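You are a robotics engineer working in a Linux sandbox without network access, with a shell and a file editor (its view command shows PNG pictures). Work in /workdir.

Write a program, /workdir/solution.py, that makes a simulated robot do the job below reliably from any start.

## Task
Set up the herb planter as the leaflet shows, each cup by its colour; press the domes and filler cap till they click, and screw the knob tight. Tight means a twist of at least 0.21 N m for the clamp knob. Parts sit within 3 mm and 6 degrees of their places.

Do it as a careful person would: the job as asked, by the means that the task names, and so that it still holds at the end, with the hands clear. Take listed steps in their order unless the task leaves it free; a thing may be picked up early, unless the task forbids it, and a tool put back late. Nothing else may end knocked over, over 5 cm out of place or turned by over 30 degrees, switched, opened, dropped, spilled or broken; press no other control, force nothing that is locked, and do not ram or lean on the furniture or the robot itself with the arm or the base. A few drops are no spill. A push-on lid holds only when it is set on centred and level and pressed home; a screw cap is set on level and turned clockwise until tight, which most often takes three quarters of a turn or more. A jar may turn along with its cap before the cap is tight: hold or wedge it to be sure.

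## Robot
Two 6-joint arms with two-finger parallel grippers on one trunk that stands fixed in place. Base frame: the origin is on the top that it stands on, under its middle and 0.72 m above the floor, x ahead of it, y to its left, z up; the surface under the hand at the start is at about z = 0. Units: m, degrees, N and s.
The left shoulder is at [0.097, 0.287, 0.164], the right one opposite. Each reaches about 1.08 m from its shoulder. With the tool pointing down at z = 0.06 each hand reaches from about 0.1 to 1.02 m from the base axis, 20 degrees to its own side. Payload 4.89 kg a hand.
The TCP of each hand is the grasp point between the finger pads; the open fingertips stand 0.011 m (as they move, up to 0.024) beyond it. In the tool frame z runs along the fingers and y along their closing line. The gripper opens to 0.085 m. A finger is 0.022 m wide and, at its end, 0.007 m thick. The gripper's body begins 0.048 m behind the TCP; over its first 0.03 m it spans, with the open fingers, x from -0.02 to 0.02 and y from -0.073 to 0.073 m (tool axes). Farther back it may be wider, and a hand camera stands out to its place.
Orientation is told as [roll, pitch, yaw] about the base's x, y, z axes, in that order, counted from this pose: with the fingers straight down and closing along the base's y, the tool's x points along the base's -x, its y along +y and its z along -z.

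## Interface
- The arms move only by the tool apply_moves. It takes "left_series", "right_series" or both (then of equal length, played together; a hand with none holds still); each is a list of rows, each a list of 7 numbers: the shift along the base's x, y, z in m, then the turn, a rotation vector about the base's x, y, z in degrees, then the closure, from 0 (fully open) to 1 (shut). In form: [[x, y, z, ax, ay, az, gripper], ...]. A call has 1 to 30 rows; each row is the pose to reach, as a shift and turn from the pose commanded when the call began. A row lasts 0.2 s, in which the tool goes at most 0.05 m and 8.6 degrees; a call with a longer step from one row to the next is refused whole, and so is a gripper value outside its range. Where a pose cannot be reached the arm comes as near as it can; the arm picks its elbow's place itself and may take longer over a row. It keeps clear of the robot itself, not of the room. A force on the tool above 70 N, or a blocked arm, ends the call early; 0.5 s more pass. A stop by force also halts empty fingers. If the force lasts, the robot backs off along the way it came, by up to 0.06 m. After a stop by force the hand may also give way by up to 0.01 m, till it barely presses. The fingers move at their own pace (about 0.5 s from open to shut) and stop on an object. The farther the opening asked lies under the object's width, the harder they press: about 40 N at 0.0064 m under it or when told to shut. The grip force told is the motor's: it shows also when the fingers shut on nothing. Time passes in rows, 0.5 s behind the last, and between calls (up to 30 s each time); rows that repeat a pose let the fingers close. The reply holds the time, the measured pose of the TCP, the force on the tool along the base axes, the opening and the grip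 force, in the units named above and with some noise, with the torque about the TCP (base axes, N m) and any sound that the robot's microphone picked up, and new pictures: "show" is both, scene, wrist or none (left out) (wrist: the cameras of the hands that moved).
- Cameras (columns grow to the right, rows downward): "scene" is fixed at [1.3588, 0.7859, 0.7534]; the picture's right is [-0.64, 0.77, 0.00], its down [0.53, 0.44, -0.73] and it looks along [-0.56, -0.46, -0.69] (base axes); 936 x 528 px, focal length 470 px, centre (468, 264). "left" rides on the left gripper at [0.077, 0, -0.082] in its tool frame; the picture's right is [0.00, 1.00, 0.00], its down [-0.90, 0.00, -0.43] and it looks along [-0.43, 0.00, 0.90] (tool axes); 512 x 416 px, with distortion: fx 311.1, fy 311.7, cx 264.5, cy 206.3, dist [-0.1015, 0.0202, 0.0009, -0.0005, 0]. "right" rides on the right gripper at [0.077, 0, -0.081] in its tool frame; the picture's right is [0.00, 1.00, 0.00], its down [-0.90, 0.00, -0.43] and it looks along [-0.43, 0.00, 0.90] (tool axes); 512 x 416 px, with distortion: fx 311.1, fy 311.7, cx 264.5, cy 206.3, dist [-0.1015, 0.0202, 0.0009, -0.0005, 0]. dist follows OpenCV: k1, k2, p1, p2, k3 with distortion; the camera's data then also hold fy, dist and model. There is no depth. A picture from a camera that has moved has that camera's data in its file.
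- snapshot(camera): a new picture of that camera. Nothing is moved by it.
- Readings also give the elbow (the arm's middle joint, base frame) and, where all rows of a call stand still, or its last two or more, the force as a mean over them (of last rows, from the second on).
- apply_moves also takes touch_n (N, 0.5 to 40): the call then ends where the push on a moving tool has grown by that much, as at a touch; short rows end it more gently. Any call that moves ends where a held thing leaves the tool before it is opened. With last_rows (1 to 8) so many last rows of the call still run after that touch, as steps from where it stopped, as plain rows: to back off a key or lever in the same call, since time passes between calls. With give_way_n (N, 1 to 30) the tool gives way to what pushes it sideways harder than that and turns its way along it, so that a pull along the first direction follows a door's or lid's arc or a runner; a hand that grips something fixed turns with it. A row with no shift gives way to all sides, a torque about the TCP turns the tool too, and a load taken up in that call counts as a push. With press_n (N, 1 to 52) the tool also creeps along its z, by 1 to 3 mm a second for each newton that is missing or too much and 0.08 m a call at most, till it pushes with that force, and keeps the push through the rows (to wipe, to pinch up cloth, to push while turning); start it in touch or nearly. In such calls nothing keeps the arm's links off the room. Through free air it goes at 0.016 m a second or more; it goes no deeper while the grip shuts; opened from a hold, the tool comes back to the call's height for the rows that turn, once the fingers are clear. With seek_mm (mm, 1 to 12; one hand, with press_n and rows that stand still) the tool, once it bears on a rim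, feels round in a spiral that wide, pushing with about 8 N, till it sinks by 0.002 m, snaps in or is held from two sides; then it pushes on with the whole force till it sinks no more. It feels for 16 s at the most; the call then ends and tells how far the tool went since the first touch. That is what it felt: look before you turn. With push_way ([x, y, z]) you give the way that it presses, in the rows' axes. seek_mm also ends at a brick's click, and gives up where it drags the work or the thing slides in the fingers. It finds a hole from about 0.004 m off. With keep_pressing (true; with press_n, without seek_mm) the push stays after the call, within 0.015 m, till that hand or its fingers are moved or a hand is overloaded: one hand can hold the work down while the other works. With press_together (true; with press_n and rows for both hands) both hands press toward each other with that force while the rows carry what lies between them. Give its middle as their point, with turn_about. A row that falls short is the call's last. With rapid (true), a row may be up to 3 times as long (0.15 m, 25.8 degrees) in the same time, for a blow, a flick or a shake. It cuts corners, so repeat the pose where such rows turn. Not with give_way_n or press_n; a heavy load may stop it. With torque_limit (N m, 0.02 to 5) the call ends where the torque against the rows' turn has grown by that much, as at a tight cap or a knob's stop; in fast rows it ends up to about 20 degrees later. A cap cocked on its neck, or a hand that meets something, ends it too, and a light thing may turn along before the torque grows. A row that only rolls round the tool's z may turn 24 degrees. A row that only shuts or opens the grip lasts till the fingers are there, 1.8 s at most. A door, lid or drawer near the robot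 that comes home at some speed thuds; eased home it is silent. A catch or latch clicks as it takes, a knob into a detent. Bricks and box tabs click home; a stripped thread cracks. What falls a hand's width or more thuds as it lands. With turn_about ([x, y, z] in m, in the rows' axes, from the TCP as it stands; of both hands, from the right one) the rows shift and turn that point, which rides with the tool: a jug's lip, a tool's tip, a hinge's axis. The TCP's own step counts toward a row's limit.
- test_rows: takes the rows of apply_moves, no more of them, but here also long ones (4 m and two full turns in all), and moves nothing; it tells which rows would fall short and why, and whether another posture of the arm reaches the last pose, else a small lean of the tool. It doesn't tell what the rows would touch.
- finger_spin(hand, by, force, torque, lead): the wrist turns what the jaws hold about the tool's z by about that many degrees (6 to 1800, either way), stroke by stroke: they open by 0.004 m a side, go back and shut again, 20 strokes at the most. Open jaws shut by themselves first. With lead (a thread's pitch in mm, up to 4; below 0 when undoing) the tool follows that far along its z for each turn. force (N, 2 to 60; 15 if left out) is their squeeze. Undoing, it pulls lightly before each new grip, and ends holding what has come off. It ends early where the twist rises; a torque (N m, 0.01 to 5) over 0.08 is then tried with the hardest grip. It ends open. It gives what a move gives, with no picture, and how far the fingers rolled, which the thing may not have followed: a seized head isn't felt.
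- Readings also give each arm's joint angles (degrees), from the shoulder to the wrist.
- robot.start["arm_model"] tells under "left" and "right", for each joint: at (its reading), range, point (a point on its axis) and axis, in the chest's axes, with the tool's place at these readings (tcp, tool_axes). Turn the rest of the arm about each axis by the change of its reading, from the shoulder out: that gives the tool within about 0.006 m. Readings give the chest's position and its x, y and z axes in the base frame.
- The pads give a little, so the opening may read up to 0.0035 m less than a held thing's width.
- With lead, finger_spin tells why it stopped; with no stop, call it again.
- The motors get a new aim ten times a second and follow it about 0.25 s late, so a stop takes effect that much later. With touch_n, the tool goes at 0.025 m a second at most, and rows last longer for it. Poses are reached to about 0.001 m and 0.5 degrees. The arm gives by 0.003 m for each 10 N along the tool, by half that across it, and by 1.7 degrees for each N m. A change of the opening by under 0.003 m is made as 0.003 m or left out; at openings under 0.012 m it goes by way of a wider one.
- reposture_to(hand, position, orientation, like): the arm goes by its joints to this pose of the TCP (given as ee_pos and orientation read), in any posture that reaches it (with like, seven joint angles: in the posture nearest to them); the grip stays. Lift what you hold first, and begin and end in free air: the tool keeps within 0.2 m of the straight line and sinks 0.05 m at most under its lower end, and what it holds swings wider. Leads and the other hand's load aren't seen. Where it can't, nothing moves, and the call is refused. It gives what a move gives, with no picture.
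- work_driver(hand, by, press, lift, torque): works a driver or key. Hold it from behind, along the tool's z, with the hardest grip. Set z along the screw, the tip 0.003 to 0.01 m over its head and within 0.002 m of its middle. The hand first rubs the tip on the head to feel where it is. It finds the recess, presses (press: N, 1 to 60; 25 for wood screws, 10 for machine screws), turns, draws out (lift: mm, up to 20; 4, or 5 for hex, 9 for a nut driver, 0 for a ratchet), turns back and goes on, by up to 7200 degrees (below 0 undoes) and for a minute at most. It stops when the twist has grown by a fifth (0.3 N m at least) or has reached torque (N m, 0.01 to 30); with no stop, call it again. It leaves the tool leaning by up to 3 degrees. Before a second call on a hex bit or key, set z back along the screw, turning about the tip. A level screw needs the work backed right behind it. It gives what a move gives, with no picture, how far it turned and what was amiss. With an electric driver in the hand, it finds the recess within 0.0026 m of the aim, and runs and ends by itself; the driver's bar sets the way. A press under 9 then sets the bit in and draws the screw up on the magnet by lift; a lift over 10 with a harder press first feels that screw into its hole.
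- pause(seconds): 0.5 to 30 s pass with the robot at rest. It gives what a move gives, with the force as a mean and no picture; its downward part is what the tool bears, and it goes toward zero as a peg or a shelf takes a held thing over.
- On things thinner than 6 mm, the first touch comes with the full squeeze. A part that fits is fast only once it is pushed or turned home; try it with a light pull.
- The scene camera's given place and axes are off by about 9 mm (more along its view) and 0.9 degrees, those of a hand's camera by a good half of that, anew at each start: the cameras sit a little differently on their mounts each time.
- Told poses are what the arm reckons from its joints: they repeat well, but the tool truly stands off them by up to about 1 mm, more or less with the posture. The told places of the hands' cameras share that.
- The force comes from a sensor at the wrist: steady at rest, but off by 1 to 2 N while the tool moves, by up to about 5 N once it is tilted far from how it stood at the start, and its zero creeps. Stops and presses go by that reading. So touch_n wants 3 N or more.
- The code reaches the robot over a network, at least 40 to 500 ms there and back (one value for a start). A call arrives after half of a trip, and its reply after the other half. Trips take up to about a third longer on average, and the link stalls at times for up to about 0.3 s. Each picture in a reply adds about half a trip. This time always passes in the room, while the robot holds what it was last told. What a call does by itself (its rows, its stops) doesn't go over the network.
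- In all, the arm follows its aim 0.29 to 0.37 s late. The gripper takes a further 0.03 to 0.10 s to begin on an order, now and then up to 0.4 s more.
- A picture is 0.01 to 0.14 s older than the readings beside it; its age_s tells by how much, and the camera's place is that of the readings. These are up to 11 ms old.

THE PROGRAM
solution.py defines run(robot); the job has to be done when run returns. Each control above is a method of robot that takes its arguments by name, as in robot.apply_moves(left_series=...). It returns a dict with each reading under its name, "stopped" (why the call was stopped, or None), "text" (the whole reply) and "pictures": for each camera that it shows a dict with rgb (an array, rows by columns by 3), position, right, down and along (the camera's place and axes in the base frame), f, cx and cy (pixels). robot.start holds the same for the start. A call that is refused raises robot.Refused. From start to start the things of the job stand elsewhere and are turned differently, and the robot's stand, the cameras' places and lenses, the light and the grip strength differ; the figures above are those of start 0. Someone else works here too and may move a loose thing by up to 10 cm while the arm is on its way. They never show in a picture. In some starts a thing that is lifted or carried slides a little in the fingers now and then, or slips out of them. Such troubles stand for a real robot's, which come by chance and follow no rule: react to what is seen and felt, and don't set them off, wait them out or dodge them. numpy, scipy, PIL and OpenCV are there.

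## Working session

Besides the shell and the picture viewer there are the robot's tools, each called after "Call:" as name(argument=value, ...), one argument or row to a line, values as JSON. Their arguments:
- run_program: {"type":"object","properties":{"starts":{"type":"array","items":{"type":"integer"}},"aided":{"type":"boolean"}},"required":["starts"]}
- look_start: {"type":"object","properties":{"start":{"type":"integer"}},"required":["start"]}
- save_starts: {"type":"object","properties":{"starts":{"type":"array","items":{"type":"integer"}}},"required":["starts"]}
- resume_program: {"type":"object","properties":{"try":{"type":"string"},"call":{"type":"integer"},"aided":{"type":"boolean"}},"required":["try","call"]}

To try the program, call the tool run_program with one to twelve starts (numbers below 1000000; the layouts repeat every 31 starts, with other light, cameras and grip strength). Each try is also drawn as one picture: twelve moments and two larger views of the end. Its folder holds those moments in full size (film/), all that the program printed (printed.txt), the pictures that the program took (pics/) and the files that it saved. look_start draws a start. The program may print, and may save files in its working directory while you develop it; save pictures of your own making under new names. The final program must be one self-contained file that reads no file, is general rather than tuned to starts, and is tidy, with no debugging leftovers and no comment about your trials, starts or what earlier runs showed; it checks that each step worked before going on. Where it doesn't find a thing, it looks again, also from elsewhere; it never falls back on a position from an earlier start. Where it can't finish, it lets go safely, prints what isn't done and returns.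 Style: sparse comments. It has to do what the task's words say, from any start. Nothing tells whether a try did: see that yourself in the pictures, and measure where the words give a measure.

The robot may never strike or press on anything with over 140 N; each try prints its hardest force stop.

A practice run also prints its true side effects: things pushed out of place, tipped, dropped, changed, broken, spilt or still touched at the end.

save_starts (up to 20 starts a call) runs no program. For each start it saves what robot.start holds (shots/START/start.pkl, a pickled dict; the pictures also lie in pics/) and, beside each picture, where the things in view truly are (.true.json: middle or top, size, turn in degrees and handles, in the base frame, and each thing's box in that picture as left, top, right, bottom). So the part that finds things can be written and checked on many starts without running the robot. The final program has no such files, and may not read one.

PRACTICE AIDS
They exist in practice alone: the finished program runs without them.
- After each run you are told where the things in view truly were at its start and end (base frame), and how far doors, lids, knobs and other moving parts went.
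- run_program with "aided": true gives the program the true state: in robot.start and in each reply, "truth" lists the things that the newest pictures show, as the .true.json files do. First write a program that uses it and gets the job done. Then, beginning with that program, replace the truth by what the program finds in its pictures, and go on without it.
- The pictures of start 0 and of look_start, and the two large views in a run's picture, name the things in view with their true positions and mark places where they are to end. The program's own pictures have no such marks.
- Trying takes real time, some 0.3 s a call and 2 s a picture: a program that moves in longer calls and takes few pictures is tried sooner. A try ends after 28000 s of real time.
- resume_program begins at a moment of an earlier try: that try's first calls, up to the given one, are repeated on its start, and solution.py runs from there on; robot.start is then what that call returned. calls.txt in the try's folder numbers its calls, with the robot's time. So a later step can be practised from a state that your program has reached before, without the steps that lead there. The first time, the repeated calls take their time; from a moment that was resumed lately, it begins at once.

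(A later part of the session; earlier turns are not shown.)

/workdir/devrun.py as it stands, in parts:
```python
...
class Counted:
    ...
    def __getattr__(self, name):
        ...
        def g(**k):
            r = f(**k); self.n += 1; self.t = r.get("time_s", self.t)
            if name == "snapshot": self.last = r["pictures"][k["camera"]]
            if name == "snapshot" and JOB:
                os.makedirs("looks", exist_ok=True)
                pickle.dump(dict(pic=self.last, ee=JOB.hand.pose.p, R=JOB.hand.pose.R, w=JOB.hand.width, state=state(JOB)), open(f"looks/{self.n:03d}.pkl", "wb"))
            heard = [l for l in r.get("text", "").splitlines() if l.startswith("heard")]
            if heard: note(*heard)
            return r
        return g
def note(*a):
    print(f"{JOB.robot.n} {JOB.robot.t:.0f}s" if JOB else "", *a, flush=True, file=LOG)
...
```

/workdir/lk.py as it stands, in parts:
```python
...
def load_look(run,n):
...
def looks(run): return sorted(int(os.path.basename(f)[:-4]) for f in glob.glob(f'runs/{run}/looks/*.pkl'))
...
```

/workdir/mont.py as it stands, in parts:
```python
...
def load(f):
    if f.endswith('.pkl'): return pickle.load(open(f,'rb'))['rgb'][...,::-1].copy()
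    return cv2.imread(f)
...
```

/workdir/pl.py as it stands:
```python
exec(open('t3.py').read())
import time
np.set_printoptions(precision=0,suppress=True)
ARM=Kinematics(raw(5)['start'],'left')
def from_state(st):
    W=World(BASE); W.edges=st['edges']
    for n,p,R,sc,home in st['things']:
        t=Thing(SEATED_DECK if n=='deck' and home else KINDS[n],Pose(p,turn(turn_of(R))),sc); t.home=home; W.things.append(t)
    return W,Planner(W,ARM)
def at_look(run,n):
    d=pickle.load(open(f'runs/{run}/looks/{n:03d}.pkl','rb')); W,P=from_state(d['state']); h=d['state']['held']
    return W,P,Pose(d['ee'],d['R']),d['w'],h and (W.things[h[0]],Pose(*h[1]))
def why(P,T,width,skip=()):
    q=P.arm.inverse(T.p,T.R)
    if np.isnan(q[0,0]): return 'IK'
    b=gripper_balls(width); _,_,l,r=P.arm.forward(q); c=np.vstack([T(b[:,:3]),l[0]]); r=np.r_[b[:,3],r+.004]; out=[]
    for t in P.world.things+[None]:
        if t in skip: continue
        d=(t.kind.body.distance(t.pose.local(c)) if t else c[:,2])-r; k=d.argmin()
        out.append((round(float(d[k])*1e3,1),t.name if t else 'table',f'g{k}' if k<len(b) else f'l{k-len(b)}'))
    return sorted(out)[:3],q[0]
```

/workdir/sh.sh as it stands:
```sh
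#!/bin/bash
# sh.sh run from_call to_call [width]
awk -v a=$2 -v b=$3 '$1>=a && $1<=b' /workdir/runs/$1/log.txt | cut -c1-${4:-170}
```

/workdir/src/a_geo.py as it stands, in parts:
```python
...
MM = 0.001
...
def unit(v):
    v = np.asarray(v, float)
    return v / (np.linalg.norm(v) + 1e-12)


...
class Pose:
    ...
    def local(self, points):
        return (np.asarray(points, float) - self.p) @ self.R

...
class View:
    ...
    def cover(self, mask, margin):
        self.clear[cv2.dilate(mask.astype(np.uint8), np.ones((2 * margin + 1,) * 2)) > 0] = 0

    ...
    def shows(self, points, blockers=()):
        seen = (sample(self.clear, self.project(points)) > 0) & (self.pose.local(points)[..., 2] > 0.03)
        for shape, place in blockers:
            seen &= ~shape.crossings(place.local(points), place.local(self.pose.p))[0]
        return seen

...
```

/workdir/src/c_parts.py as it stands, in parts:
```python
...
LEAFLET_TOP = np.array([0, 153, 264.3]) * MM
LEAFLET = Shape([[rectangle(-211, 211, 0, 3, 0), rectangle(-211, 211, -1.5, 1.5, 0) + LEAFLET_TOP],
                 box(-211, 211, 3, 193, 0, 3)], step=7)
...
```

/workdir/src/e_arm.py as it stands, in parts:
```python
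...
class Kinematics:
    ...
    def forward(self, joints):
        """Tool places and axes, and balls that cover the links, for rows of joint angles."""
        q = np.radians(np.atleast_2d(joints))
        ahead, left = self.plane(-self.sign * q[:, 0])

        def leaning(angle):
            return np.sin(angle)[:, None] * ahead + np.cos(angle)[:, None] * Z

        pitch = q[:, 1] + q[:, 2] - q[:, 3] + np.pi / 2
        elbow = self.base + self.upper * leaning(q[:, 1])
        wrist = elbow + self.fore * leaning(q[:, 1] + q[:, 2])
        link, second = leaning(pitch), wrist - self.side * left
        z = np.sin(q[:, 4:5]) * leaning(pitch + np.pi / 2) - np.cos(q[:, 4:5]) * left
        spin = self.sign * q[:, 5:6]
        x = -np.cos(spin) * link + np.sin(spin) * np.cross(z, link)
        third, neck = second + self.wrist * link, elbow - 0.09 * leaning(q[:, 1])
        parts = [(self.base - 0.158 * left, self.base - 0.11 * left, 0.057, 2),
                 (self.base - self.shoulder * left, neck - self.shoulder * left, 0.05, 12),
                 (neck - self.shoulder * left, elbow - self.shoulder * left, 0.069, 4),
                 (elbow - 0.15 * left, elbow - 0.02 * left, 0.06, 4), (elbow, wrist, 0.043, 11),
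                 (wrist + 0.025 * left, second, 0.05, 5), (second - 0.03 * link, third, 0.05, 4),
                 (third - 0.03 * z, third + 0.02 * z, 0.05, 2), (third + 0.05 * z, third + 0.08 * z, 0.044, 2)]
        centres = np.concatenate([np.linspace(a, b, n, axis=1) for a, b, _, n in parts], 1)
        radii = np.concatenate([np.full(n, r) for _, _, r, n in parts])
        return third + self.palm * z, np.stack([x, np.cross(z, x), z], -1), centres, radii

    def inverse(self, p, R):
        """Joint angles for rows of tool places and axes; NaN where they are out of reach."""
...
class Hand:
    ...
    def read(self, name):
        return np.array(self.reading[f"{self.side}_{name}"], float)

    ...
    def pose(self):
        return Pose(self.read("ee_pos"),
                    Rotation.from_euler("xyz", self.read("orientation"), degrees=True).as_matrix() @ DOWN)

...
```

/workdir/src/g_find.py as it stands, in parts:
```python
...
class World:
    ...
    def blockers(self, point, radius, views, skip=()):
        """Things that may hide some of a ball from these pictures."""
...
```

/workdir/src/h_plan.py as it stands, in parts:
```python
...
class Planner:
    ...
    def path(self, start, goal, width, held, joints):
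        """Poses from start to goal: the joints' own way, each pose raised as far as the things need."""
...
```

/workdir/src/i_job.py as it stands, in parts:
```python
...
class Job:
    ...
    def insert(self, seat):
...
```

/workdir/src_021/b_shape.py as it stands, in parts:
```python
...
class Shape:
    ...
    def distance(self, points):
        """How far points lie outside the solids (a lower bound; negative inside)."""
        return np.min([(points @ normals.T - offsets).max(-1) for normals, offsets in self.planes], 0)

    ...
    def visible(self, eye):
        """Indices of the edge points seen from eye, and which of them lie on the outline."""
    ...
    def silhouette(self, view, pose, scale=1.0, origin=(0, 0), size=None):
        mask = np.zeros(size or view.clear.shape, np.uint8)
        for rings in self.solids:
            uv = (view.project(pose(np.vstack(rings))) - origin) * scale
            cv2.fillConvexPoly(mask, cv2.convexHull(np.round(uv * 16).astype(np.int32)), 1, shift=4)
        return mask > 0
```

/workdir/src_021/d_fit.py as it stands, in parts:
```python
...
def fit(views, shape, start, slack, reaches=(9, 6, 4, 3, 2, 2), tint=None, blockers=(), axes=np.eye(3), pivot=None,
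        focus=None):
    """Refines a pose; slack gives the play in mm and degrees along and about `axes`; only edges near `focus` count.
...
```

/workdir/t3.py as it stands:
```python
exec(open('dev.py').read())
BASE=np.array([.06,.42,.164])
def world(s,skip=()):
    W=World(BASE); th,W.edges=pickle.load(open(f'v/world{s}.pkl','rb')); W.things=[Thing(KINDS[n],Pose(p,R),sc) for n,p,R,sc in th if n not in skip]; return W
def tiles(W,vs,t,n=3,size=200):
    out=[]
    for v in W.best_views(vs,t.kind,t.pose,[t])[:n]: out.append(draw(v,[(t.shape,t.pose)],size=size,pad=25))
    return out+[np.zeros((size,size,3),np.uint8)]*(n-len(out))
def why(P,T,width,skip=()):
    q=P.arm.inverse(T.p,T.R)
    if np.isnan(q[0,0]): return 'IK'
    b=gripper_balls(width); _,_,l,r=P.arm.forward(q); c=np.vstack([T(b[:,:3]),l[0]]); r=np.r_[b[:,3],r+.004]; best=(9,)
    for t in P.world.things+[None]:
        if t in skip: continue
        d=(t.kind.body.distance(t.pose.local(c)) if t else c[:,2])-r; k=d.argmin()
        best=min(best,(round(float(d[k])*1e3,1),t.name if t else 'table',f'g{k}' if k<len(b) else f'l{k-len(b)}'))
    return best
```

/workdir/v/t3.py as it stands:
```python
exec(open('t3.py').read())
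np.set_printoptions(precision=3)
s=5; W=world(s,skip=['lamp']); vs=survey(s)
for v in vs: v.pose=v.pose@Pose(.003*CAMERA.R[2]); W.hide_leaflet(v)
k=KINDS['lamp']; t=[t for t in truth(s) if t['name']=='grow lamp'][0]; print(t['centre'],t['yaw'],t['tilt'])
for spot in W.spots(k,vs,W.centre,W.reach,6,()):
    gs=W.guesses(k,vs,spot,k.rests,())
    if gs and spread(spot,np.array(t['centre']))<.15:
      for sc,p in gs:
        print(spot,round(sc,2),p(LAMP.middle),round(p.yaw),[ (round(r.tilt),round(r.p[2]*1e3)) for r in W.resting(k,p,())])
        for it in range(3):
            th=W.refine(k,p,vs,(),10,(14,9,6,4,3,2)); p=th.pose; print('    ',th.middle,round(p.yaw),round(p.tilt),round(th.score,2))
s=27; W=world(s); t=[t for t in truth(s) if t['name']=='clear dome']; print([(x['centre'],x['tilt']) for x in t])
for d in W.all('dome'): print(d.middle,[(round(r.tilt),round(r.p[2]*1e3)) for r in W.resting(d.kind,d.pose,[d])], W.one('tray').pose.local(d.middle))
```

```bash
cd /workdir && for f in runs/0[12]*/log.txt; do l=$(grep -n -m1 "hardest" $f | sed 's/left.*hardest/hardest/' | cut -c1-110); [ -n "$l" ] && echo "$f $l"; done; grep "STEP\|MISHAP\|leaflet\|press\|seek\|stopped [^t]" runs/021_start210/log.txt | cut -c1-130
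```

```text
runs/012_start0/log.txt 232:348 637s press 28.0 hardest at 72 N [-6.6  0.8 28.1]
runs/013_start5/log.txt 167:290 516s press 30 hardest press of base, trunk or arm so far: 71 N stops so far: 1 [-6.4 -2.7 28.1]
runs/021_start210/log.txt 164:323 629s press 30 hardest press of base, trunk or arm so far: 34 N [-4.4 -1.4 29.9]
30 51s ==== STEP 0 pump cpu 30
52 118s ==== STEP 1 deck cpu 32
74 158s ==== STEP 2 blue cpu 33
96 199s ==== STEP 3 orange cpu 35
117 242s ==== STEP 4 yellow cpu 37
139 281s ==== STEP 5 purple cpu 38
161 322s ==== STEP 6 pellet cpu 40
183 364s ==== STEP 7 pellet cpu 41
205 405s ==== STEP 8 pellet cpu 43
224 443s ==== STEP 9 pellet cpu 45
246 484s ==== STEP 10 dome cpu 46
269 528s press 30 left [1.2 0.4 0.4] heard: snap [-4.3 -1.5 28.3]
270 530s ==== STEP 11 dome cpu 48
295 577s press 30 left [0.4 0.2 0.2] heard: snap [-6.8 -2.  31.5]
296 579s ==== STEP 12 dome cpu 49
323 629s press 30 left [ 0.  -0.4  0.1] heard: snap hardest press of base, trunk or arm so far: 34 N [-4.4 -1.4 29.9]
324 631s ==== STEP 13 dome cpu 51
363 706s press 30 left [ 1.2 -0.1  0.1] heard: snap hardest press of base, trunk or arm so far: 34 N [-4.  -0.2 30. ]
364 708s ==== STEP 14 stick cpu 54
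384 748s ==== STEP 15 cap cpu 57
410 795s press 30 left [ 0.  -0.2 -0. ] heard: snap hardest press of base, trunk or arm so far: 34 N [-7.5 -0.8 29.4]
411 796s ==== STEP 15.5 knob cpu 59
411 796s ==== STEP 15.5 lamp cpu 59
411 796s ==== STEP 16 post cpu 59
432 838s ==== STEP 17 lamp cpu 60
453 879s ==== STEP 18 knob cpu 62
496 1112s twist {} [ 0.  3. 17. 29.] [ 0.1  2.5 -0.9] hardest press of base, trunk or arm so far: 34 N
```

```bash
cd /workdir && ./sh.sh 021_start210 295 324 130; sed -n 296,323p runs/021_start210/calls.txt | tr '\n' ';'; cat > v/t102.py <<'EOF'
exec(open('pl.py').read())
for f in sorted(glob.glob('runs/021_start210/looks/*.pkl')):
    n=int(f[-7:-4])
    if 295<n<324:
        W,P,T,w,held=at_look('021_start210',n); print(n,T.p/MM,why(P,T,w))
        G=T@Pose(HOVER*Z); print('   ',why(P,G,w))
print(W.one('leaflet').pose.p/MM,W.one('leaflet').pose.yaw,W.one('post').pose.p/MM, ARM.base/MM)
EOF
python v/t102.py
```

```text
295 577s heard: snap
295 577s press 30 left [0.4 0.2 0.2] heard: snap [-6.8 -2.  31.5]
296 579s ==== STEP 12 dome cpu 49
298 582s sight dome [-0.3 -0.7  1.4] tilt 11 score 0.79
300 585s sight dome [-0.1  0.   0.1] tilt 11 score 0.86
304 594s grip dome tilt 11 direct True w 40.9/42.8 [-1.8 -0.5 -5.2] [ 0.6  0.2 -0.6] 6.6
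307 600s hold dome [-0.3  0.  -0.3] 0.37
307 600s anchor deck [-0.3 -0.  -0.2] -0.01 0.79
307 600s host yellow [ 0.3 -0.2 -0. ] -0.00 0.67
310 603s hold dome [0.1 0.  0.1] 0.35
310 603s anchor deck [ 0.  -0.1 -0.2] -0.02 0.74
310 603s host yellow [ 0.1 -0.1 -0. ] -0.00 0.67
315 614s stopped touch
315 614s down dome left 1.7 [-0.2  0.5] [0.8 0.4 1.1] [-4.  8.  2.] 9.0
322 626s stopped touch
322 626s top left [-0.2 -0.4  1.8] [-0.2  0.5  1. ]
323 629s heard: snap
323 629s press 30 left [ 0.  -0.4  0.1] heard: snap hardest press of base, trunk or arm so far: 34 N [-4.4 -1.4 29.9]
324 631s ==== STEP 13 dome cpu 51
296 578.8 s apply_moves;297 582.1 s apply_moves;298 582.4 s snapshot;299 585.4 s apply_moves;300 585.6 s snapshot;301 587.4 s apply_moves;302 591.5 s apply_moves;303 592.7 s apply_moves;304 594.0 s apply_moves;305 595.6 s apply_moves;306 599.8 s apply_moves;307 600.0 s snapshot;308 601.3 s apply_moves;309 603.0 s apply_moves;310 603.2 s snapshot;311 604.7 s apply_moves;312 606.0 s apply_moves;313 607.3 s apply_moves;314 608.5 s apply_moves;315 614.2 s apply_moves;316 615.2 s apply_moves;317 617.1 s apply_moves;318 618.4 s apply_moves;319 619.9 s apply_moves;320 621.1 s apply_moves;321 622.4 s apply_moves;322 626.3 s apply_moves;323 628.7 s apply_moves;298 [726. 654. 201.] ([(93.8, 'leaflet', 'l1'), (102.8, 'table', 'l0'), (133.4, 'orange', 'g70')], array([-31.,  23.,  88., 127.,  88.,  73.]))
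    ([(42.2, 'leaflet', 'l33'), (62.9, 'tray', 'g51'), (89.7, 'dome', 'g18')], array([-31.,  31.,  90., 135.,  88.,  73.]))
300 [746. 734. 110.] ([(50.7, 'leaflet', 'l31'), (56.8, 'dome', 'g20'), (71.4, 'tray', 'g59')], array([-38.,  39.,  74., 114.,  80.,  98.]))
    ([(5.8, 'dome', 'g22'), (8.9, 'leaflet', 'l30'), (10.3, 'tray', 'g59')], array([-37.,  44.,  77., 123.,  80.,  99.]))
307 [605. 437. 154.] ([(26.6, 'pellet', 'g21'), (31.7, 'dome', 'g56'), (34.5, 'pellet', 'g42')], array([-16.,  11., 107., 118.,  90., 102.]))
    ([(-7.8, 'deck', 'g23'), (-4.4, 'yellow', 'g23'), (1.8, 'tank', 'g22')], array([-16.,  18., 112., 130.,  90., 102.]))
310 [606. 437. 135.] ([(-3.8, 'dome', 'g61'), (8.0, 'pellet', 'g46'), (19.7, 'yellow', 'g57')], array([-16.,  13., 108., 121.,  90., 102.]))
    ([(-46.0, 'dome', 'g0'), (-9.1, 'deck', 'g63'), (-8.8, 'tank', 'g32')], array([-16.,  20., 113., 133.,  90., 102.]))
[427. 529.   0.] 42.53142806803965 [463. 153.   8.] [ 60. 420. 164.]
```

View /workdir/runs/021_start210/film.png

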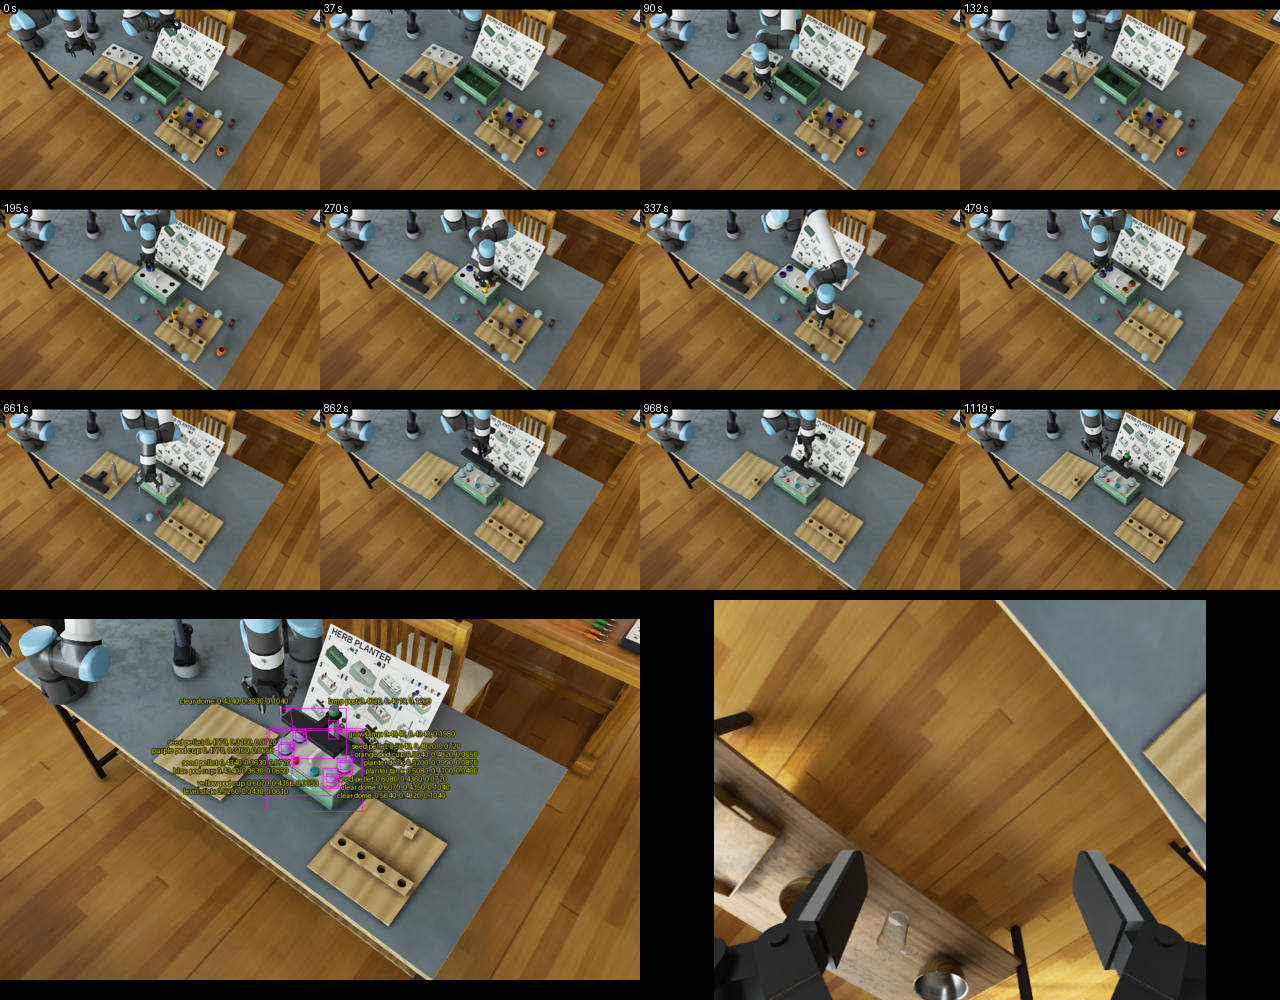

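```bash
cd /workdir && ls shots/24 shots/24/pics | tr '\n' ' '; python - <<'EOF'
import json,glob
for f in glob.glob('/workdir/shots/24/**/*scene*.true.json',recursive=True):
    d=json.load(open(f)); d=d if isinstance(d,list) else d.get('things',d)
    for t in d:
        if 'leaf' in json.dumps(t) or 'tank' in json.dumps(t): print(t)
EOF
cat > v/t103.py <<'EOF'
exec(open('pl.py').read())
import re
for f in sorted(glob.glob('runs/019*/log.txt')+glob.glob('runs/021*/log.txt')):
    RUN=f.split('/')[1]; last=None
    for l in open(f):
        s=l.split()
        if len(s)>2 and s[2]=='sight': last=int(s[0])
        if len(s)>2 and s[2]=='grip':
            W,P,T,w,held=at_look(RUN,last); G=T@Pose(HOVER*Z); q=ARM.inverse(G.p,G.R); _,_,c,r=ARM.forward(q); L=W.one('leaflet'); d=LEAFLET.distance(L.pose.local(c[0]))-r
            if d.min()<.016: print(RUN,s[0],s[3],'%.1f'%(d.min()/MM),d.argmin(),L.pose.local(c[0,d.argmin()])/MM,re.findall(r'\[.*?\]',l)[0],'%.2f'%L.score)
EOF
python v/t103.py; python lk.py 0.8 4 021_start210:8,10,14,16,298,300,307,325:leaflet
```

```text
shots/24: pics start.pkl  shots/24/pics: 000_left.json 000_left.png 000_left.true.json 000_right.json 000_right.png 000_right.true.json 000_scene.json 000_scene.png 000_scene.true.json {'name': 'planter tank', 'centre': [0.508, 0.41, 0.04], 'size': [0.26, 0.174, 0.08], 'yaw': 43.0, 'tilt': 0, 'foot_top_z': [0.0, 0.08], 'box': [433, 173, 540, 291]}
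019_start198 200 pellet 11.4 6 [-238.   54.  214.] [-0.3  0.4  0.9] 0.77
019_start198 394 cap 11.4 33 [ 75.  33. 181.] [ 0.3 -0.4 -0.6] 0.77
019_start198 437 knob 15.2 6 [-240.   58.  229.] [ 0.1 -0.   0.4] 0.77
019_start199 99 orange 7.8 8 [-250.   89.  240.] [-0.4 -0.   0.3] 0.79
019_start199 120 yellow 5.5 33 [210. 112. 305.] [ 0.  -0.3  0.4] 0.79
019_start199 283 dome 7.5 8 [-249.   93.  249.] [-0.1 -0.5  0.3] 0.79
019_start199 317 dome 7.0 8 [-253.   83.  223.] [ 0.2 -0.2 -0.2] 0.79
019_start199 356 dome 4.5 8 [-250.   84.  224.] [0.5 0.1 0. ] 0.79
019_start199 493 knob 2.2 8 [-242.  115.  287.] [-0.2  0.7 -0.6] 0.79
019_start200 99 orange 12.8 34 [258. 142. 306.] [-0.   0.  -0.2] 0.86
019_start200 409 dome 15.2 33 [261. 110. 276.] [0.2 0.1 0.7] 0.86
019_start200 624 dome 15.6 33 [262. 110. 276.] [-0.3 -0.7  0.2] 0.86
019_start201 39 pump 7.8 33 [111.  93. 279.] [ 0.7  0.1 -0.5] 0.73
019_start201 118 orange 13.7 6 [-246.   76.  243.] [-0.3 -0.3  0.9] 0.73
019_start201 374 stick 15.7 6 [-251.   68.  225.] [ 0.2 -0.2  0.4] 0.73
019_start201 389 stick 6.4 33 [148.  47. 195.] [ 0.1 -0.3 -0. ] 0.73
019_start202 37 pump 7.7 33 [269. 132. 275.] [-0.5  0.3  0.4] 0.75
019_start202 332 dome 5.2 33 [256. 116. 269.] [0.3 0.2 0.2] 0.75
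019_start202 373 dome 4.7 33 [256. 117. 269.] [-0.5 -0.4  0.4] 0.75
019_start202 400 stick 2.6 33 [252. 126. 287.] [-0.1  0.5  0. ] 0.75
019_start202 626 stick 8.2 33 [140.  45. 195.] [-0.4 -0.8  2. ] 0.75
019_start203 132 orange 7.0 7 [-248.   84.  235.] [-0.3  0.1  0.7] 0.69
019_start203 237 pellet 5.2 6 [-263.  118.  259.] [-0.3  0.6  0.3] 0.69
019_start203 297 pellet 9.2 7 [-253.   80.  224.] [-0.6  0.2  0.4] 0.69
019_start203 399 dome 8.9 7 [-254.   78.  217.] [-0.  -0.   0.2] 0.69
019_start203 413 dome 3.6 6 [-261.  120.  262.] [-0.6  0.7  0.2] 0.69
019_start203 438 stick 7.3 6 [-266.  112.  248.] [-0.5  0.4 -0.1] 0.69
019_start203 453 stick 13.7 33 [140.  40. 197.] [-0.7 -0.  -0.5] 0.69
019_start203 476 cap 12.1 33 [124.  87. 277.] [-0.3 -0.5  0. ] 0.69
019_start203 550 knob 1.1 33 [176.  96. 271.] [ 0.2  0.4 -0.1] 0.69
019_start204 37 pump 1.8 8 [-239.   74.  221.] [-0.  -0.2  0.3] 0.72
019_start204 51 pump 5.5 8 [-240.  115.  300.] [0.1 0.1 0.5] 0.72
019_start204 114 orange 8.3 8 [-241.  100.  281.] [-0.3 -0.4  0.7] 0.72
019_start204 268 pellet 6.1 8 [-239.   88.  258.] [ 0.1  0.6 -0.1] 0.72
019_start204 431 cap 6.4 33 [127.  93. 276.] [0.3 0.3 0.1] 0.72
019_start204 459 knob 6.6 8 [-243.   73.  223.] [-0.1 -0.5  0.4] 0.72
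019_start204 516 knob 15.2 33 [198.  81. 272.] [0.1 0.  0.6] 0.72
019_start205 51 pump 8.3 31 [236. 120. 305.] [-0.  -0.6  0.3] 0.73
019_start205 136 yellow 9.8 31 [247. 185. 303.] [-0.4 -0.5  0.4] 0.73
019_start205 150 yellow 8.6 34 [248. 125. 310.] [0.2 0.1 0.2] 0.73
019_start205 359 dome 4.2 21 [ 75.  50. 216.] [-0.1  0.7  0.3] 0.73
019_start205 367 dome 10.3 21 [ 73.  45. 221.] [-0.3  0.4  0.2] 0.73
019_start205 382 dome 14.5 31 [242. 117. 305.] [ 0.2  0.1 -0. ] 0.73
019_start205 761 knob 1.7 26 [218. 184. 302.] [0.1 0.3 0.2] 0.73
019_start205 821 knob 5.6 30 [222. 160. 313.] [ 0.8 -0.7  1.8] 0.73
019_start206 54 pump 3.9 31 [239. 151. 303.] [0.1 0.2 0.3] 0.77
019_start206 63 pump 15.6 29 [215. 152. 323.] [ 0.3 -0.1  0.2] 0.77
019_start206 443 stick 10.3 30 [248. 172. 303.] [ 0.3 -0.2  0.2] 0.77
019_start206 555 knob 9.5 30 [231. 115. 304.] [-0.  -0.4  0.6] 0.77
019_start208 100 orange 7.9 33 [241. 118. 310.] [-0.3 -0.5 -0.4] 0.76
019_start208 122 yellow 5.9 33 [143. 113. 306.] [-0.  -0.2  0.6] 0.76
019_start208 315 dome 12.5 33 [210.  81. 267.] [ 0.5 -0.   0.7] 0.76
019_start208 476 knob 2.9 33 [213.  90. 264.] [ 0.3 -0.4 -0.4] 0.76
019_start209 70 deck 15.4 33 [-245.   82.  261.] [-4.8 -3.6 25.1] 0.78
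019_start209 405 stick 13.9 30 [238. 140. 318.] [-0.4  0.1 -0.5] 0.78
021_start210 304 dome 12.9 30 [218. 114. 307.] [-1.8 -0.5 -5.2] 0.84
021_start211 37 pump 14.0 33 [207.  86. 278.] [-0.4  0.  -0.3] 0.74
021_start211 98 orange 7.7 8 [-240.   78.  241.] [-0.3 -0.1  1.1] 0.74
021_start211 208 pellet 7.9 8 [-238.   86.  259.] [ 0.6  0.3 -0.1] 0.74
021_start211 234 pellet 10.0 8 [-243.   73.  233.] [ 0.3 -0.5  0.5] 0.74
021_start211 284 dome 9.6 8 [-240.   94.  275.] [ 0.2 -0.3  0.4] 0.74
021_start211 395 cap 5.5 33 [141.  94. 276.] [-0.2 -0.3  0.4] 0.74
021_start212 266 dome 14.0 33 [ 88.  86. 279.] [ 0.3 -0.4 -0.5] 0.79
021_start212 459 knob 14.3 33 [222.  84. 275.] [ 0.7  0.  -0.1] 0.79
021_start212 473 knob 3.3 33 [245. 109. 273.] [ 0.  -0.2  0.3] 0.79
021_start213 270 dome 12.1 30 [233. 135. 318.] [-0.  -0.1  1.3] 0.78
021_start213 385 stick 8.0 28 [234.  99. 272.] [ 0.   0.3 -0.2] 0.78
021_start214 98 orange 6.3 7 [-253.  109.  267.] [-0.4 -0.3  0.4] 0.75
021_start214 112 orange 8.3 7 [-257.  124.  290.] [0.1 0.5 0.8] 0.75
021_start214 150 purple 14.5 7 [-264.  101.  254.] [ 0.4 -0.3  0.2] 0.75
021_start214 209 pellet 15.9 7 [-269.   92.  232.] [ 0.3 -0.2  0.8] 0.75
021_start216 100 orange 11.1 35 [272. 168. 268.] [-0.6 -0.2 -0.3] 0.76
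021_start216 114 orange 12.0 33 [258. 182. 305.] [0.3 0.1 0.6] 0.76
021_start216 282 dome 7.3 34 [267. 198. 290.] [ 0.4 -0.3 -0. ] 0.76
021_start216 322 dome 9.9 33 [271. 136. 278.] [-0.6 -0.4  0. ] 0.76
021_start216 423 cap 7.6 33 [269. 135. 277.] [-0.7  0.4  0.6] 0.76
021_start217 147 orange 6.1 33 [ 51.  65. 226.] [-0.4  1.  -0.1] 0.79
021_start219 274 dome 9.5 30 [225. 163. 317.] [-0.1 -0.5 -0.4] 0.80
021_start222 55 pump 11.8 8 [-238.   59.  225.] [-0.5 -0.1  0.8] 0.83
021_start222 348 dome 8.6 33 [235.  95. 284.] [-0.7 -0.5  0.7] 0.83
021_start222 450 cap 2.9 33 [ 46.  52. 197.] [-0.1  0.2 -0.1] 0.83
021_start222 464 cap 2.8 33 [ 45.  52. 197.] [-0.5  0.2 -0.6] 0.83
021_start222 478 cap 3.6 33 [ 47.  51. 196.] [-0.8 -0.9  0.5] 0.83
021_start222 492 cap 7.1 33 [ 47.  48. 198.] [-0.1 -0.5  0.2] 0.83
021_start222 506 cap 5.9 33 [ 47.  49. 197.] [-0.1 -0.6 -0. ] 0.83
021_start222 521 cap 6.1 33 [ 47.  48. 197.] [ 0.5 -0.7  0. ] 0.83
021_start222 535 cap 7.9 33 [ 48.  47. 198.] [-0.1 -0.6 -0.3] 0.83
021_start222 549 cap 7.7 33 [ 47.  46. 196.] [-0.1 -0.3 -0.5] 0.83
021_start222 563 cap 9.9 33 [ 46.  44. 198.] [-0.7 -0.1  0.1] 0.83
021_start222 577 cap 10.7 33 [ 47.  43. 197.] [-0.6 -0.5 -0.2] 0.83
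021_start222 592 cap 12.8 33 [ 48.  41. 198.] [0.  0.1 0.2] 0.83
021_start222 606 cap 12.4 33 [ 49.  41. 197.] [-0.3 -0.1  0.2] 0.83
021_start222 621 cap 14.6 33 [ 48.  39. 199.] [ 0.3 -0.2  0.5] 0.83
021_start222 635 cap 12.5 33 [ 49.  41. 197.] [-0.4 -0.  -0.5] 0.83
021_start222 649 cap 13.0 33 [ 49.  40. 197.] [-0.2 -0.1  0.1] 0.83
021_start222 666 cap 14.0 33 [ 50.  40. 198.] [-0.1 -0.7 -0.1] 0.83
021_start222 682 cap 11.8 33 [ 51.  42. 198.] [-0.8 -0.3  0.5] 0.83
021_start231 104 orange 12.2 34 [257. 142. 306.] [-0.  -0.3 -0.7] 0.72
021_start231 382 dome 15.5 33 [262. 110. 275.] [-0.2  0.4  0.7] 0.72
021_start236 51 pump 3.8 31 [235. 124. 300.] [-0.2  0.4  0.1] 0.78
021_start236 134 yellow 10.5 31 [248. 185. 303.] [-0.   0.2  0.4] 0.78
021_start236 149 yellow 9.5 33 [168.  97. 288.] [ 0.3 -0.1 -0.5] 0.78
021_start236 351 dome 1.9 21 [ 76.  50. 212.] [-0.2 -0.1 -0.1] 0.78
021_start236 365 dome 10.1 31 [236. 119. 307.] [-0.1  0.1  0.4] 0.78Traceback (most recent call last):
  File "/workdir/lk.py", line 17, in <module>
    n=min(looks(run),key=lambda k:abs(k-int(n))); v,W,T,held=load_look(run,n)
                                                             ~~~~~~~~~^^^^^^^
  File "/workdir/lk.py", line 4, in load_look
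    v=View(d['pic'],Pose(*s['mount']),s['grey']); T=Pose(d['ee'],d['R']); v.cover(fingers(d['w']).silhouette(v,T),4)
                    ~~~~^^^^^^^^^^^^^
TypeError: __main__.Pose() argument after * must be an iterable, not NoneType
```

View /workdir/v/m.png

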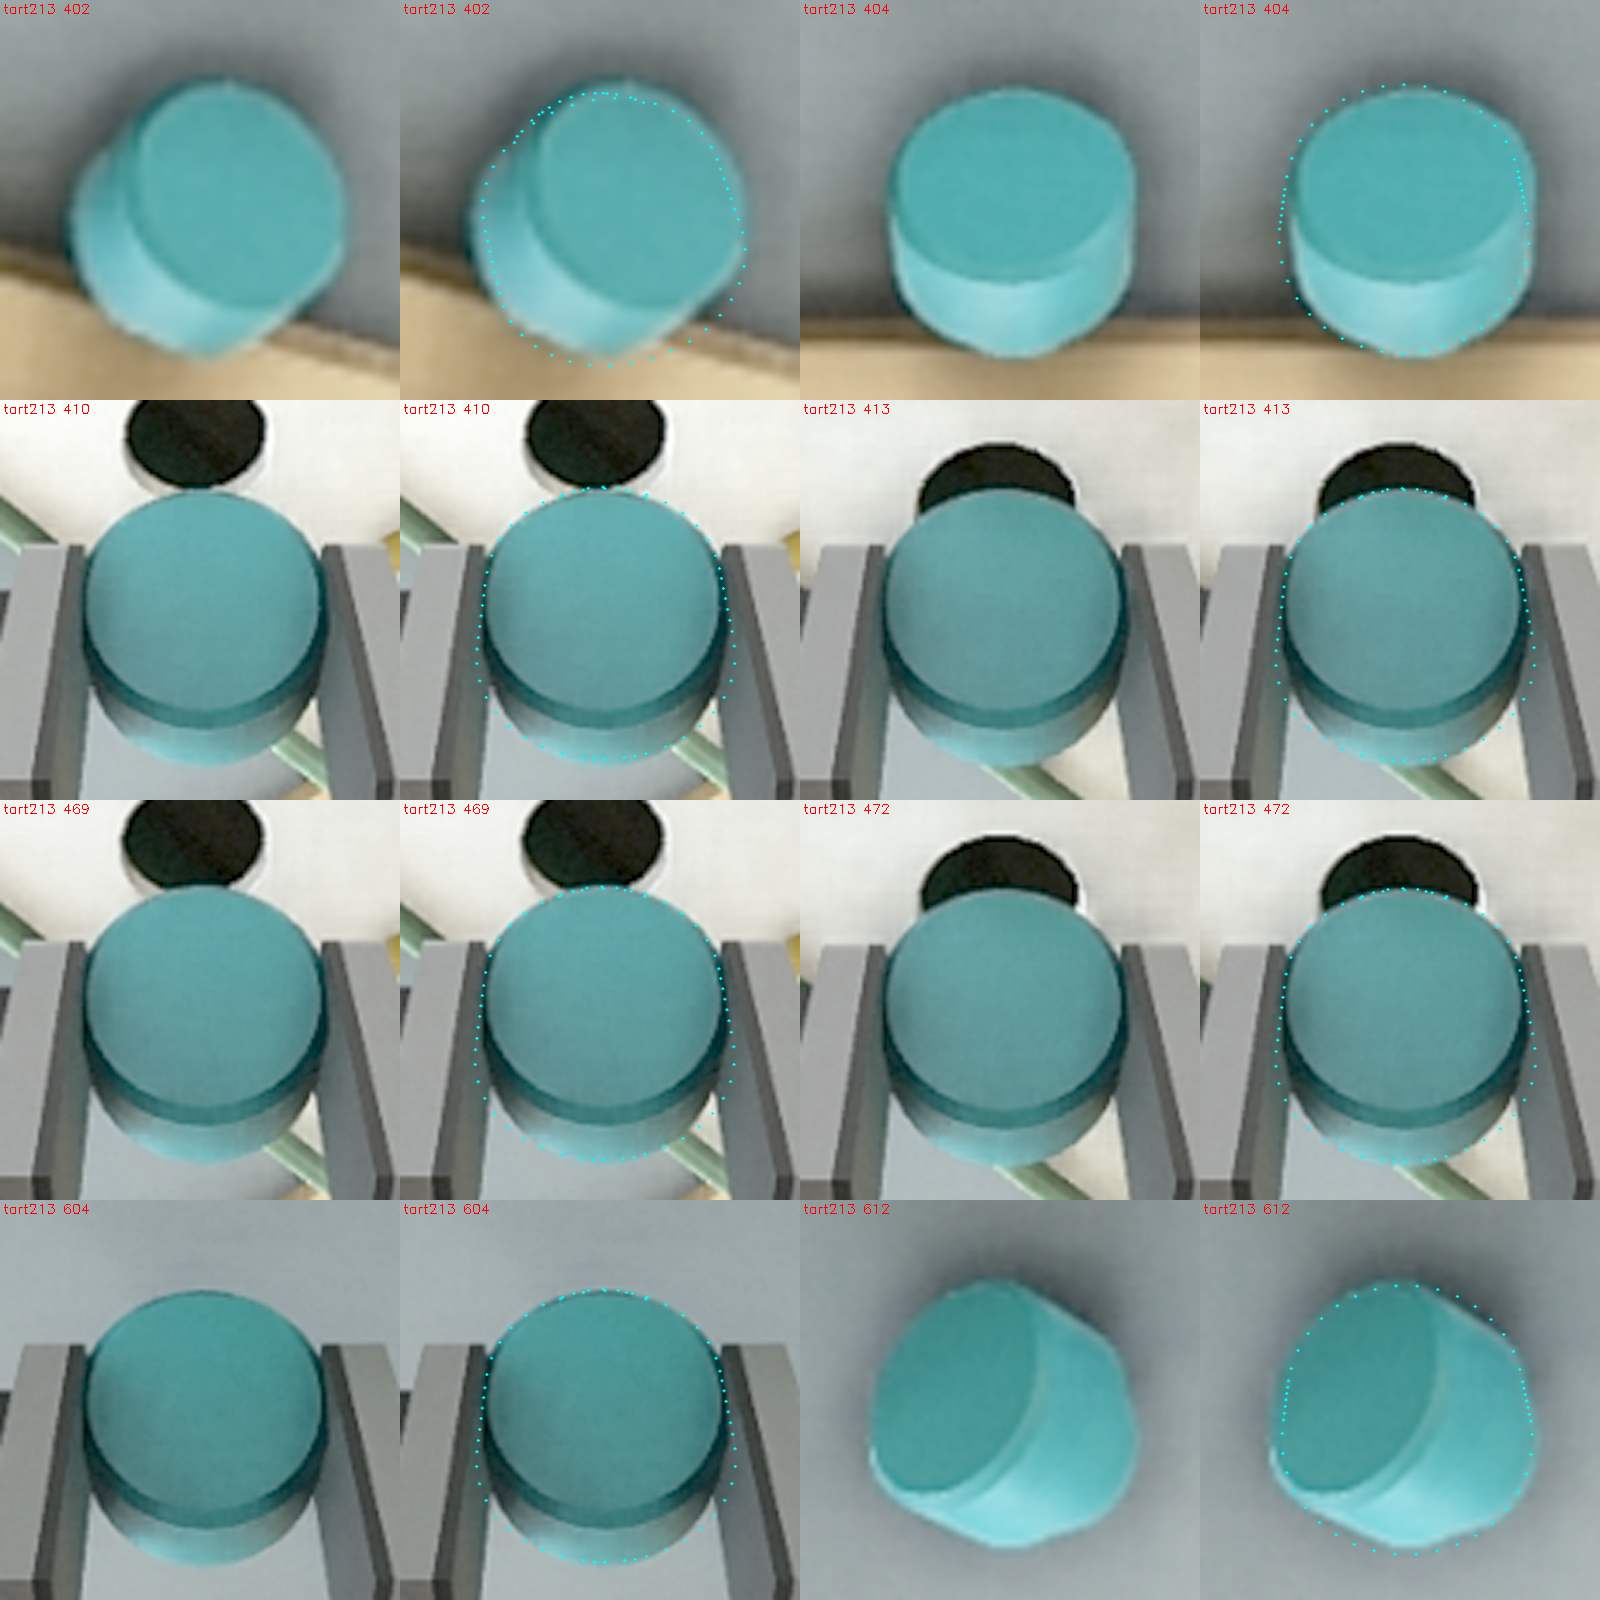

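```bash
cd /workdir && cat > v/t104.py <<'EOF'
exec(open('lk.py').read().split("if __name__")[0])
np.set_printoptions(precision=1)
for RUN in sys.argv[1:]:
  out=[]
  for n in looks(RUN):
    if n<31: continue
    v,W,T,held=load_look(RUN,n); t=W.one('leaflet')
    if held: v.cover(held[0].shape.silhouette(v,held[0].pose),3)
    i,_=LEAFLET.visible(t.pose.local(v.pose.p)); bl=W.blockers(t.middle,t.shape.radius,[v],[t]); s=v.shows(t.pose(LEAFLET.points[i]),bl)
    if s.sum()>45:
        p,sc=fit([v],LEAFLET,t.pose,[10,10,.1,0,0,3],(20,14,9,6,4,3,2),'white',bl); m=LEAFLET.points[i][s].mean(0)
        if sc>.5: out.append(f'{n}:{(t.pose.local(p(m))-m)[1]/MM:.0f}')
  print(RUN,' '.join(out[::max(1,len(out)//16)]))
EOF
python v/t104.py $(cd runs; ls -d 021*)
```

```text
021_start210 78:1 143:1 171:2 174:2 183:2 195:1 198:2 205:1 248:3 272:2 298:1
021_start211 52:0 251:-0 390:1 440:-0 462:-1 470:-1 480:-1 483:-2
021_start212 42:-2 44:0 46:1 160:2 197:2 261:0 263:4 295:1 370:-3 373:-3 379:-4 408:1 414:-0 476:1 479:1
021_start213 273:-2 388:-1 391:-0 400:-1 899:-2 923:-3 928:-3 938:-4 941:-4
021_start214 53:-2 172:-0 226:-4 228:-4 237:-0 394:5 397:5 403:4 660:0 662:1 671:6 673:6 675:0 677:3 686:4 690:0 692:3 701:4 703:4
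021_start215 
021_start216 95:-3 221:-1 224:-1 230:-0 276:-2 278:-3 285:-2 316:-3 351:0 390:2 393:2 402:2 451:4 462:5 473:3
021_start217 35:-1 37:-0 46:-0 48:2 64:2 150:3 156:3 318:4 321:4 448:4 451:4 457:6 459:3 571:-1 573:-0 583:0 585:0
021_start219 75:6 113:1 137:2 269:-3 271:-0 310:-1 358:-3 404:-2 407:-1 416:-2 447:-0 453:0 464:1 498:-1 501:-1
021_start222 35:-2 37:-2 46:-0 48:-0 82:4 311:4 314:4 343:0 417:0 420:1 433:5 691:-0 693:1 702:7 704:7
021_start231 78:1 99:-1 119:2 285:3 377:-4 467:1 516:1 527:1 540:2 548:1 558:-0
021_start236 46:3 67:5 110:11 129:13 131:7 144:-5 526:12 529:12 532:13 535:12 538:12 541:13 544:13 547:12 565:11
```

```bash
cd /workdir && cat > v/t105.py <<'EOF'
exec(open('pl.py').read())
pts=np.vstack([np.linspace(LEAFLET_TOP-.211*X,LEAFLET_TOP+.211*X,200)]+[np.linspace(LEAFLET_TOP+s*X,s*X,150) for s in (.211,-.211)])
for RUN,n in (('021_start210',300),('021_start236',48),('021_start236',131),('021_start219',271),('021_start213',266),('021_start213',382),('019_start205',817),('019_start206',51),('019_start206',551)):
    n=max(int(f[-7:-4]) for f in glob.glob(f'runs/{RUN}/looks/*.pkl') if int(f[-7:-4])<=n+1)
    W,P,T,w,held=at_look(RUN,n); G=T@Pose(HOVER*Z); q=ARM.inverse(G.p,G.R); _,_,c,r=ARM.forward(q); c=c[0]; L=W.one('leaflet')
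    a=unit(c[32]-c[22]); left=unit(c[33]-c[32]); F=Pose(c[32],np.c_[a,left,np.cross(a,left)]); l=F.local(L.pose(pts)); d=np.linalg.norm(l[:,1:],axis=1); k=d.argmin()
    print(RUN,n,l[k]/MM,'%.0f'%(d[k]/MM),'corner',l[199]/MM,'edge dir',F.R.T@L.pose.R[:,0]*10,q[0])
ims=[cv2.resize(cv2.imread(f)[0:300,330:760],None,fx=2,fy=2,interpolation=cv2.INTER_CUBIC) for f in ['runs/021_start210/film/06_337s.png']+sorted(glob.glob('runs/022_start236/film/*'))[6:7]]
cv2.imwrite('v/m.png',np.hstack(ims))
EOF
python v/t105.py
```

```text
021_start210 300 [-66.  38. -42.] 57 corner [-66.  38. -42.] edge dir [9. 1. 5.] [-37.  44.  77. 123.  80.  99.]
021_start236 48 [-42.  26. -45.] 52 corner [-42.  26. -45.] edge dir [8. 1. 5.] [-28.  39.  84. 123.  90.  91.]
021_start236 131 [-49. -32. -52.] 61 corner [-49. -32. -52.] edge dir [8. 0. 5.] [-34.  40.  82.  98.  68. 104.]
021_start219 271 [-69.  -9. -54.] 54 corner [-69.  -9. -54.] edge dir [ 9. -1.  4.] [-45.  47.  70. 112.  95. 149.]
021_start213 267 [-70.  15. -59.] 60 corner [-70.  15. -59.] edge dir [8. 2. 5.] [-39.  41.  82. 122.  90.   6.]
021_start213 382 [-175.   43.  -32.] 53 corner [-181.   48.  -25.] edge dir [8. 2. 5.] [-36.  56.  68. 153.  76. -37.]
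019_start205 817 [-61.  -8. -47.] 47 corner [-61.  -8. -47.] edge dir [8. 1. 5.] [-32.  42.  81. 122.  90.  13.]
019_start206 51 [-47.  -1. -47.] 47 corner [-47.  -1. -47.] edge dir [9. 1. 5.] [-32.  45.  72. 117.  90. -10.]
019_start206 552 [-85.  34. -47.] 58 corner [-85.  34. -47.] edge dir [9. 1. 4.] [-29.  50.  65. 115.  90. -36.]
```

View /workdir/v/m.png

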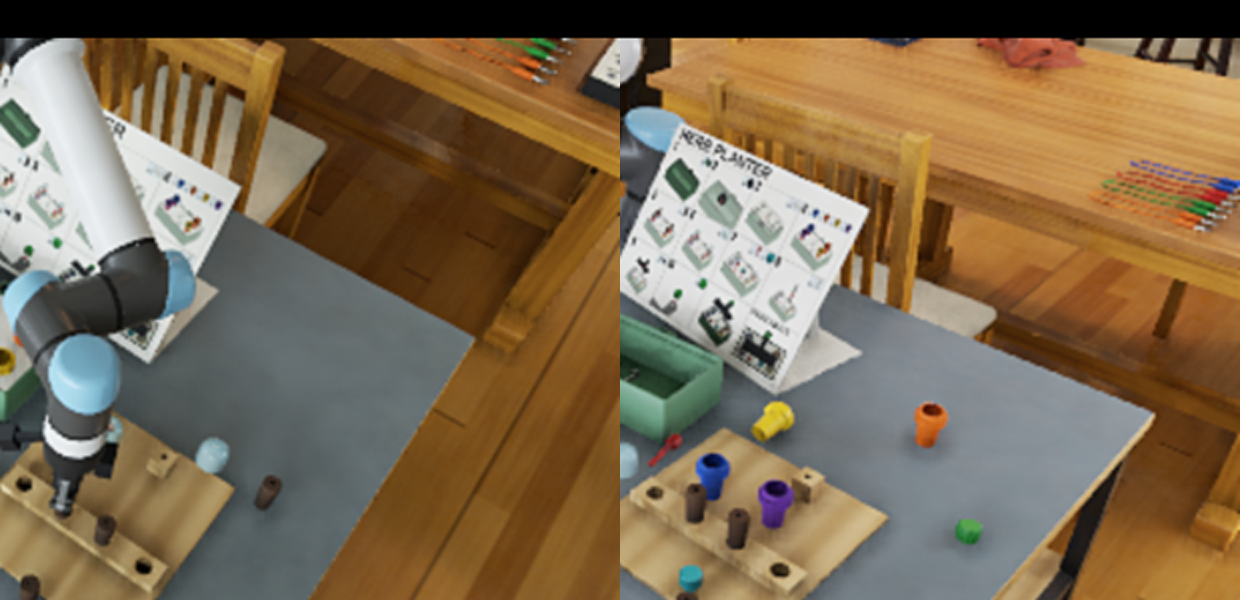

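```bash
cd /workdir && python - <<'EOF'
import sys; sys.path.insert(0,'/workdir'); from sub import *
sub('e','''                 (third - 0.03 * z, third + 0.02 * z, 0.05, 2), (third + 0.05 * z, third + 0.08 * z, 0.044, 2)]''',
'''                 (third - 0.03 * z, third + 0.02 * z, 0.05, 2), (third + 0.05 * z, third + 0.08 * z, 0.044, 2),
                 (0.82 * wrist + 0.18 * elbow + 0.02 * left, wrist + 0.025 * left, 0.05, 3)]''')
sub('/workdir/devrun.py','''            if heard: note(*heard)
''','''            if heard: note(*heard)
            hard = [l for l in r.get("text", "").splitlines() if l.startswith("hardest")]
            if hard and hard != self.__dict__.get("hard"): self.hard = hard; note("HARD", *hard)
''')
EOF
cat tplan.py | head -30; (timeout 570 python tplan.py $(seq 0 2 30) > v/p0.txt 2>&1 & timeout 570 python tplan.py $(seq 1 2 29) > v/p1.txt 2>&1; wait); cat v/p0.txt v/p1.txt | cut -c1-200 | head -50
```

```text
exec(open('t3.py').read())
import time
def setup(s):
    W=world(s); arm=Kinematics(raw(s)['start'],'left'); return W,arm,Planner(W,arm)
if __name__=='__main__':
 for s in map(int,sys.argv[1:]):
    W,arm,P=setup(s); near=np.array([0,20,80,90,90,0.]); out=[]; t0=time.time(); L=W.one('leaflet'); L0=L.pose
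    for seat in SEATS:
        c=[t for t in W.all(seat.part) if not t.home]
        c.sort(key=lambda t:(not P.can_do(t,seat),spread(t.middle,arm.base))); t=c[0]
        if not P.can_do(t,seat):
            res=[]
            for name,d in (('back',Y),('bl',unit(Y-X)),('br',unit(Y+X)),('l',-X),('r',X)):
                for k in (2,4,6,8,10,13,16,20):
                    L.pose=L0@Pose(d*k/100)
                    if P.can_do(t,seat): res.append(f'{name}{k}'); break
            L.pose=L0; out.append(f'{seat.part}(r{spread(t.middle,arm.base):.2f}):'+','.join(res))
        h=W.one(seat.host).pose; t.pose=Pose(h(seat.place.p),about_z(h.yaw)); t.home=True
    print(s,f'{time.time()-t0:.0f}s base gap{LEAFLET.distance(L0.local([.06,.42,0.002]))*100:.0f}',L0.local([.06,.42,0])[:2].round(2),*out,flush=True)
0 14s base gap16 [-0.31  0.33] pump(r0.99):back6,br6,r8 dome(r1.08):back6,br4
2 9s base gap15 [-0.36  0.14]
4 9s base gap16 [-0.37  0.23]
6 9s base gap14 [-0.35  0.25]
8 10s base gap14 [-0.3  0.3]
10 10s base gap14 [-0.35  0.25]
12 10s base gap9 [-0.3   0.22]
14 11s base gap10 [-0.31  0.19]
16 12s base gap11 [-0.32  0.1 ]
18 12s base gap14 [-0.32  0.28]
20 9s base gap16 [-0.37  0.21]
22 8s base gap12 [-0.33  0.2 ]
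24 9s base gap13 [-0.34  0.16]
26 9s base gap9 [-0.3   0.22]
28 9s base gap12 [-0.29  0.28]
30 10s base gap10 [-0.31  0.14]
1 11s base gap9 [-0.31  0.2 ]
3 9s base gap12 [-0.32  0.26]
5 9s base gap12 [-0.32  0.26]
7 9s base gap11 [-0.31  0.25]
9 9s base gap20 [-0.41  0.16]
11 11s base gap10 [-0.31  0.22]
13 9s base gap14 [-0.3  0.3]
15 9s base gap8 [-0.29  0.23]
17 11s base gap11 [-0.3   0.27]
19 15s base gap11 [-0.32  0.19] dome(r1.07):back2,bl2,br2
21 9s base gap12 [-0.33  0.1 ]
23 8s base gap9 [-0.3   0.16]
25 8s base gap13 [-0.31  0.28]
27 8s base gap9 [-0.3   0.22]
29 8s base gap18 [-0.39  0.23]
```

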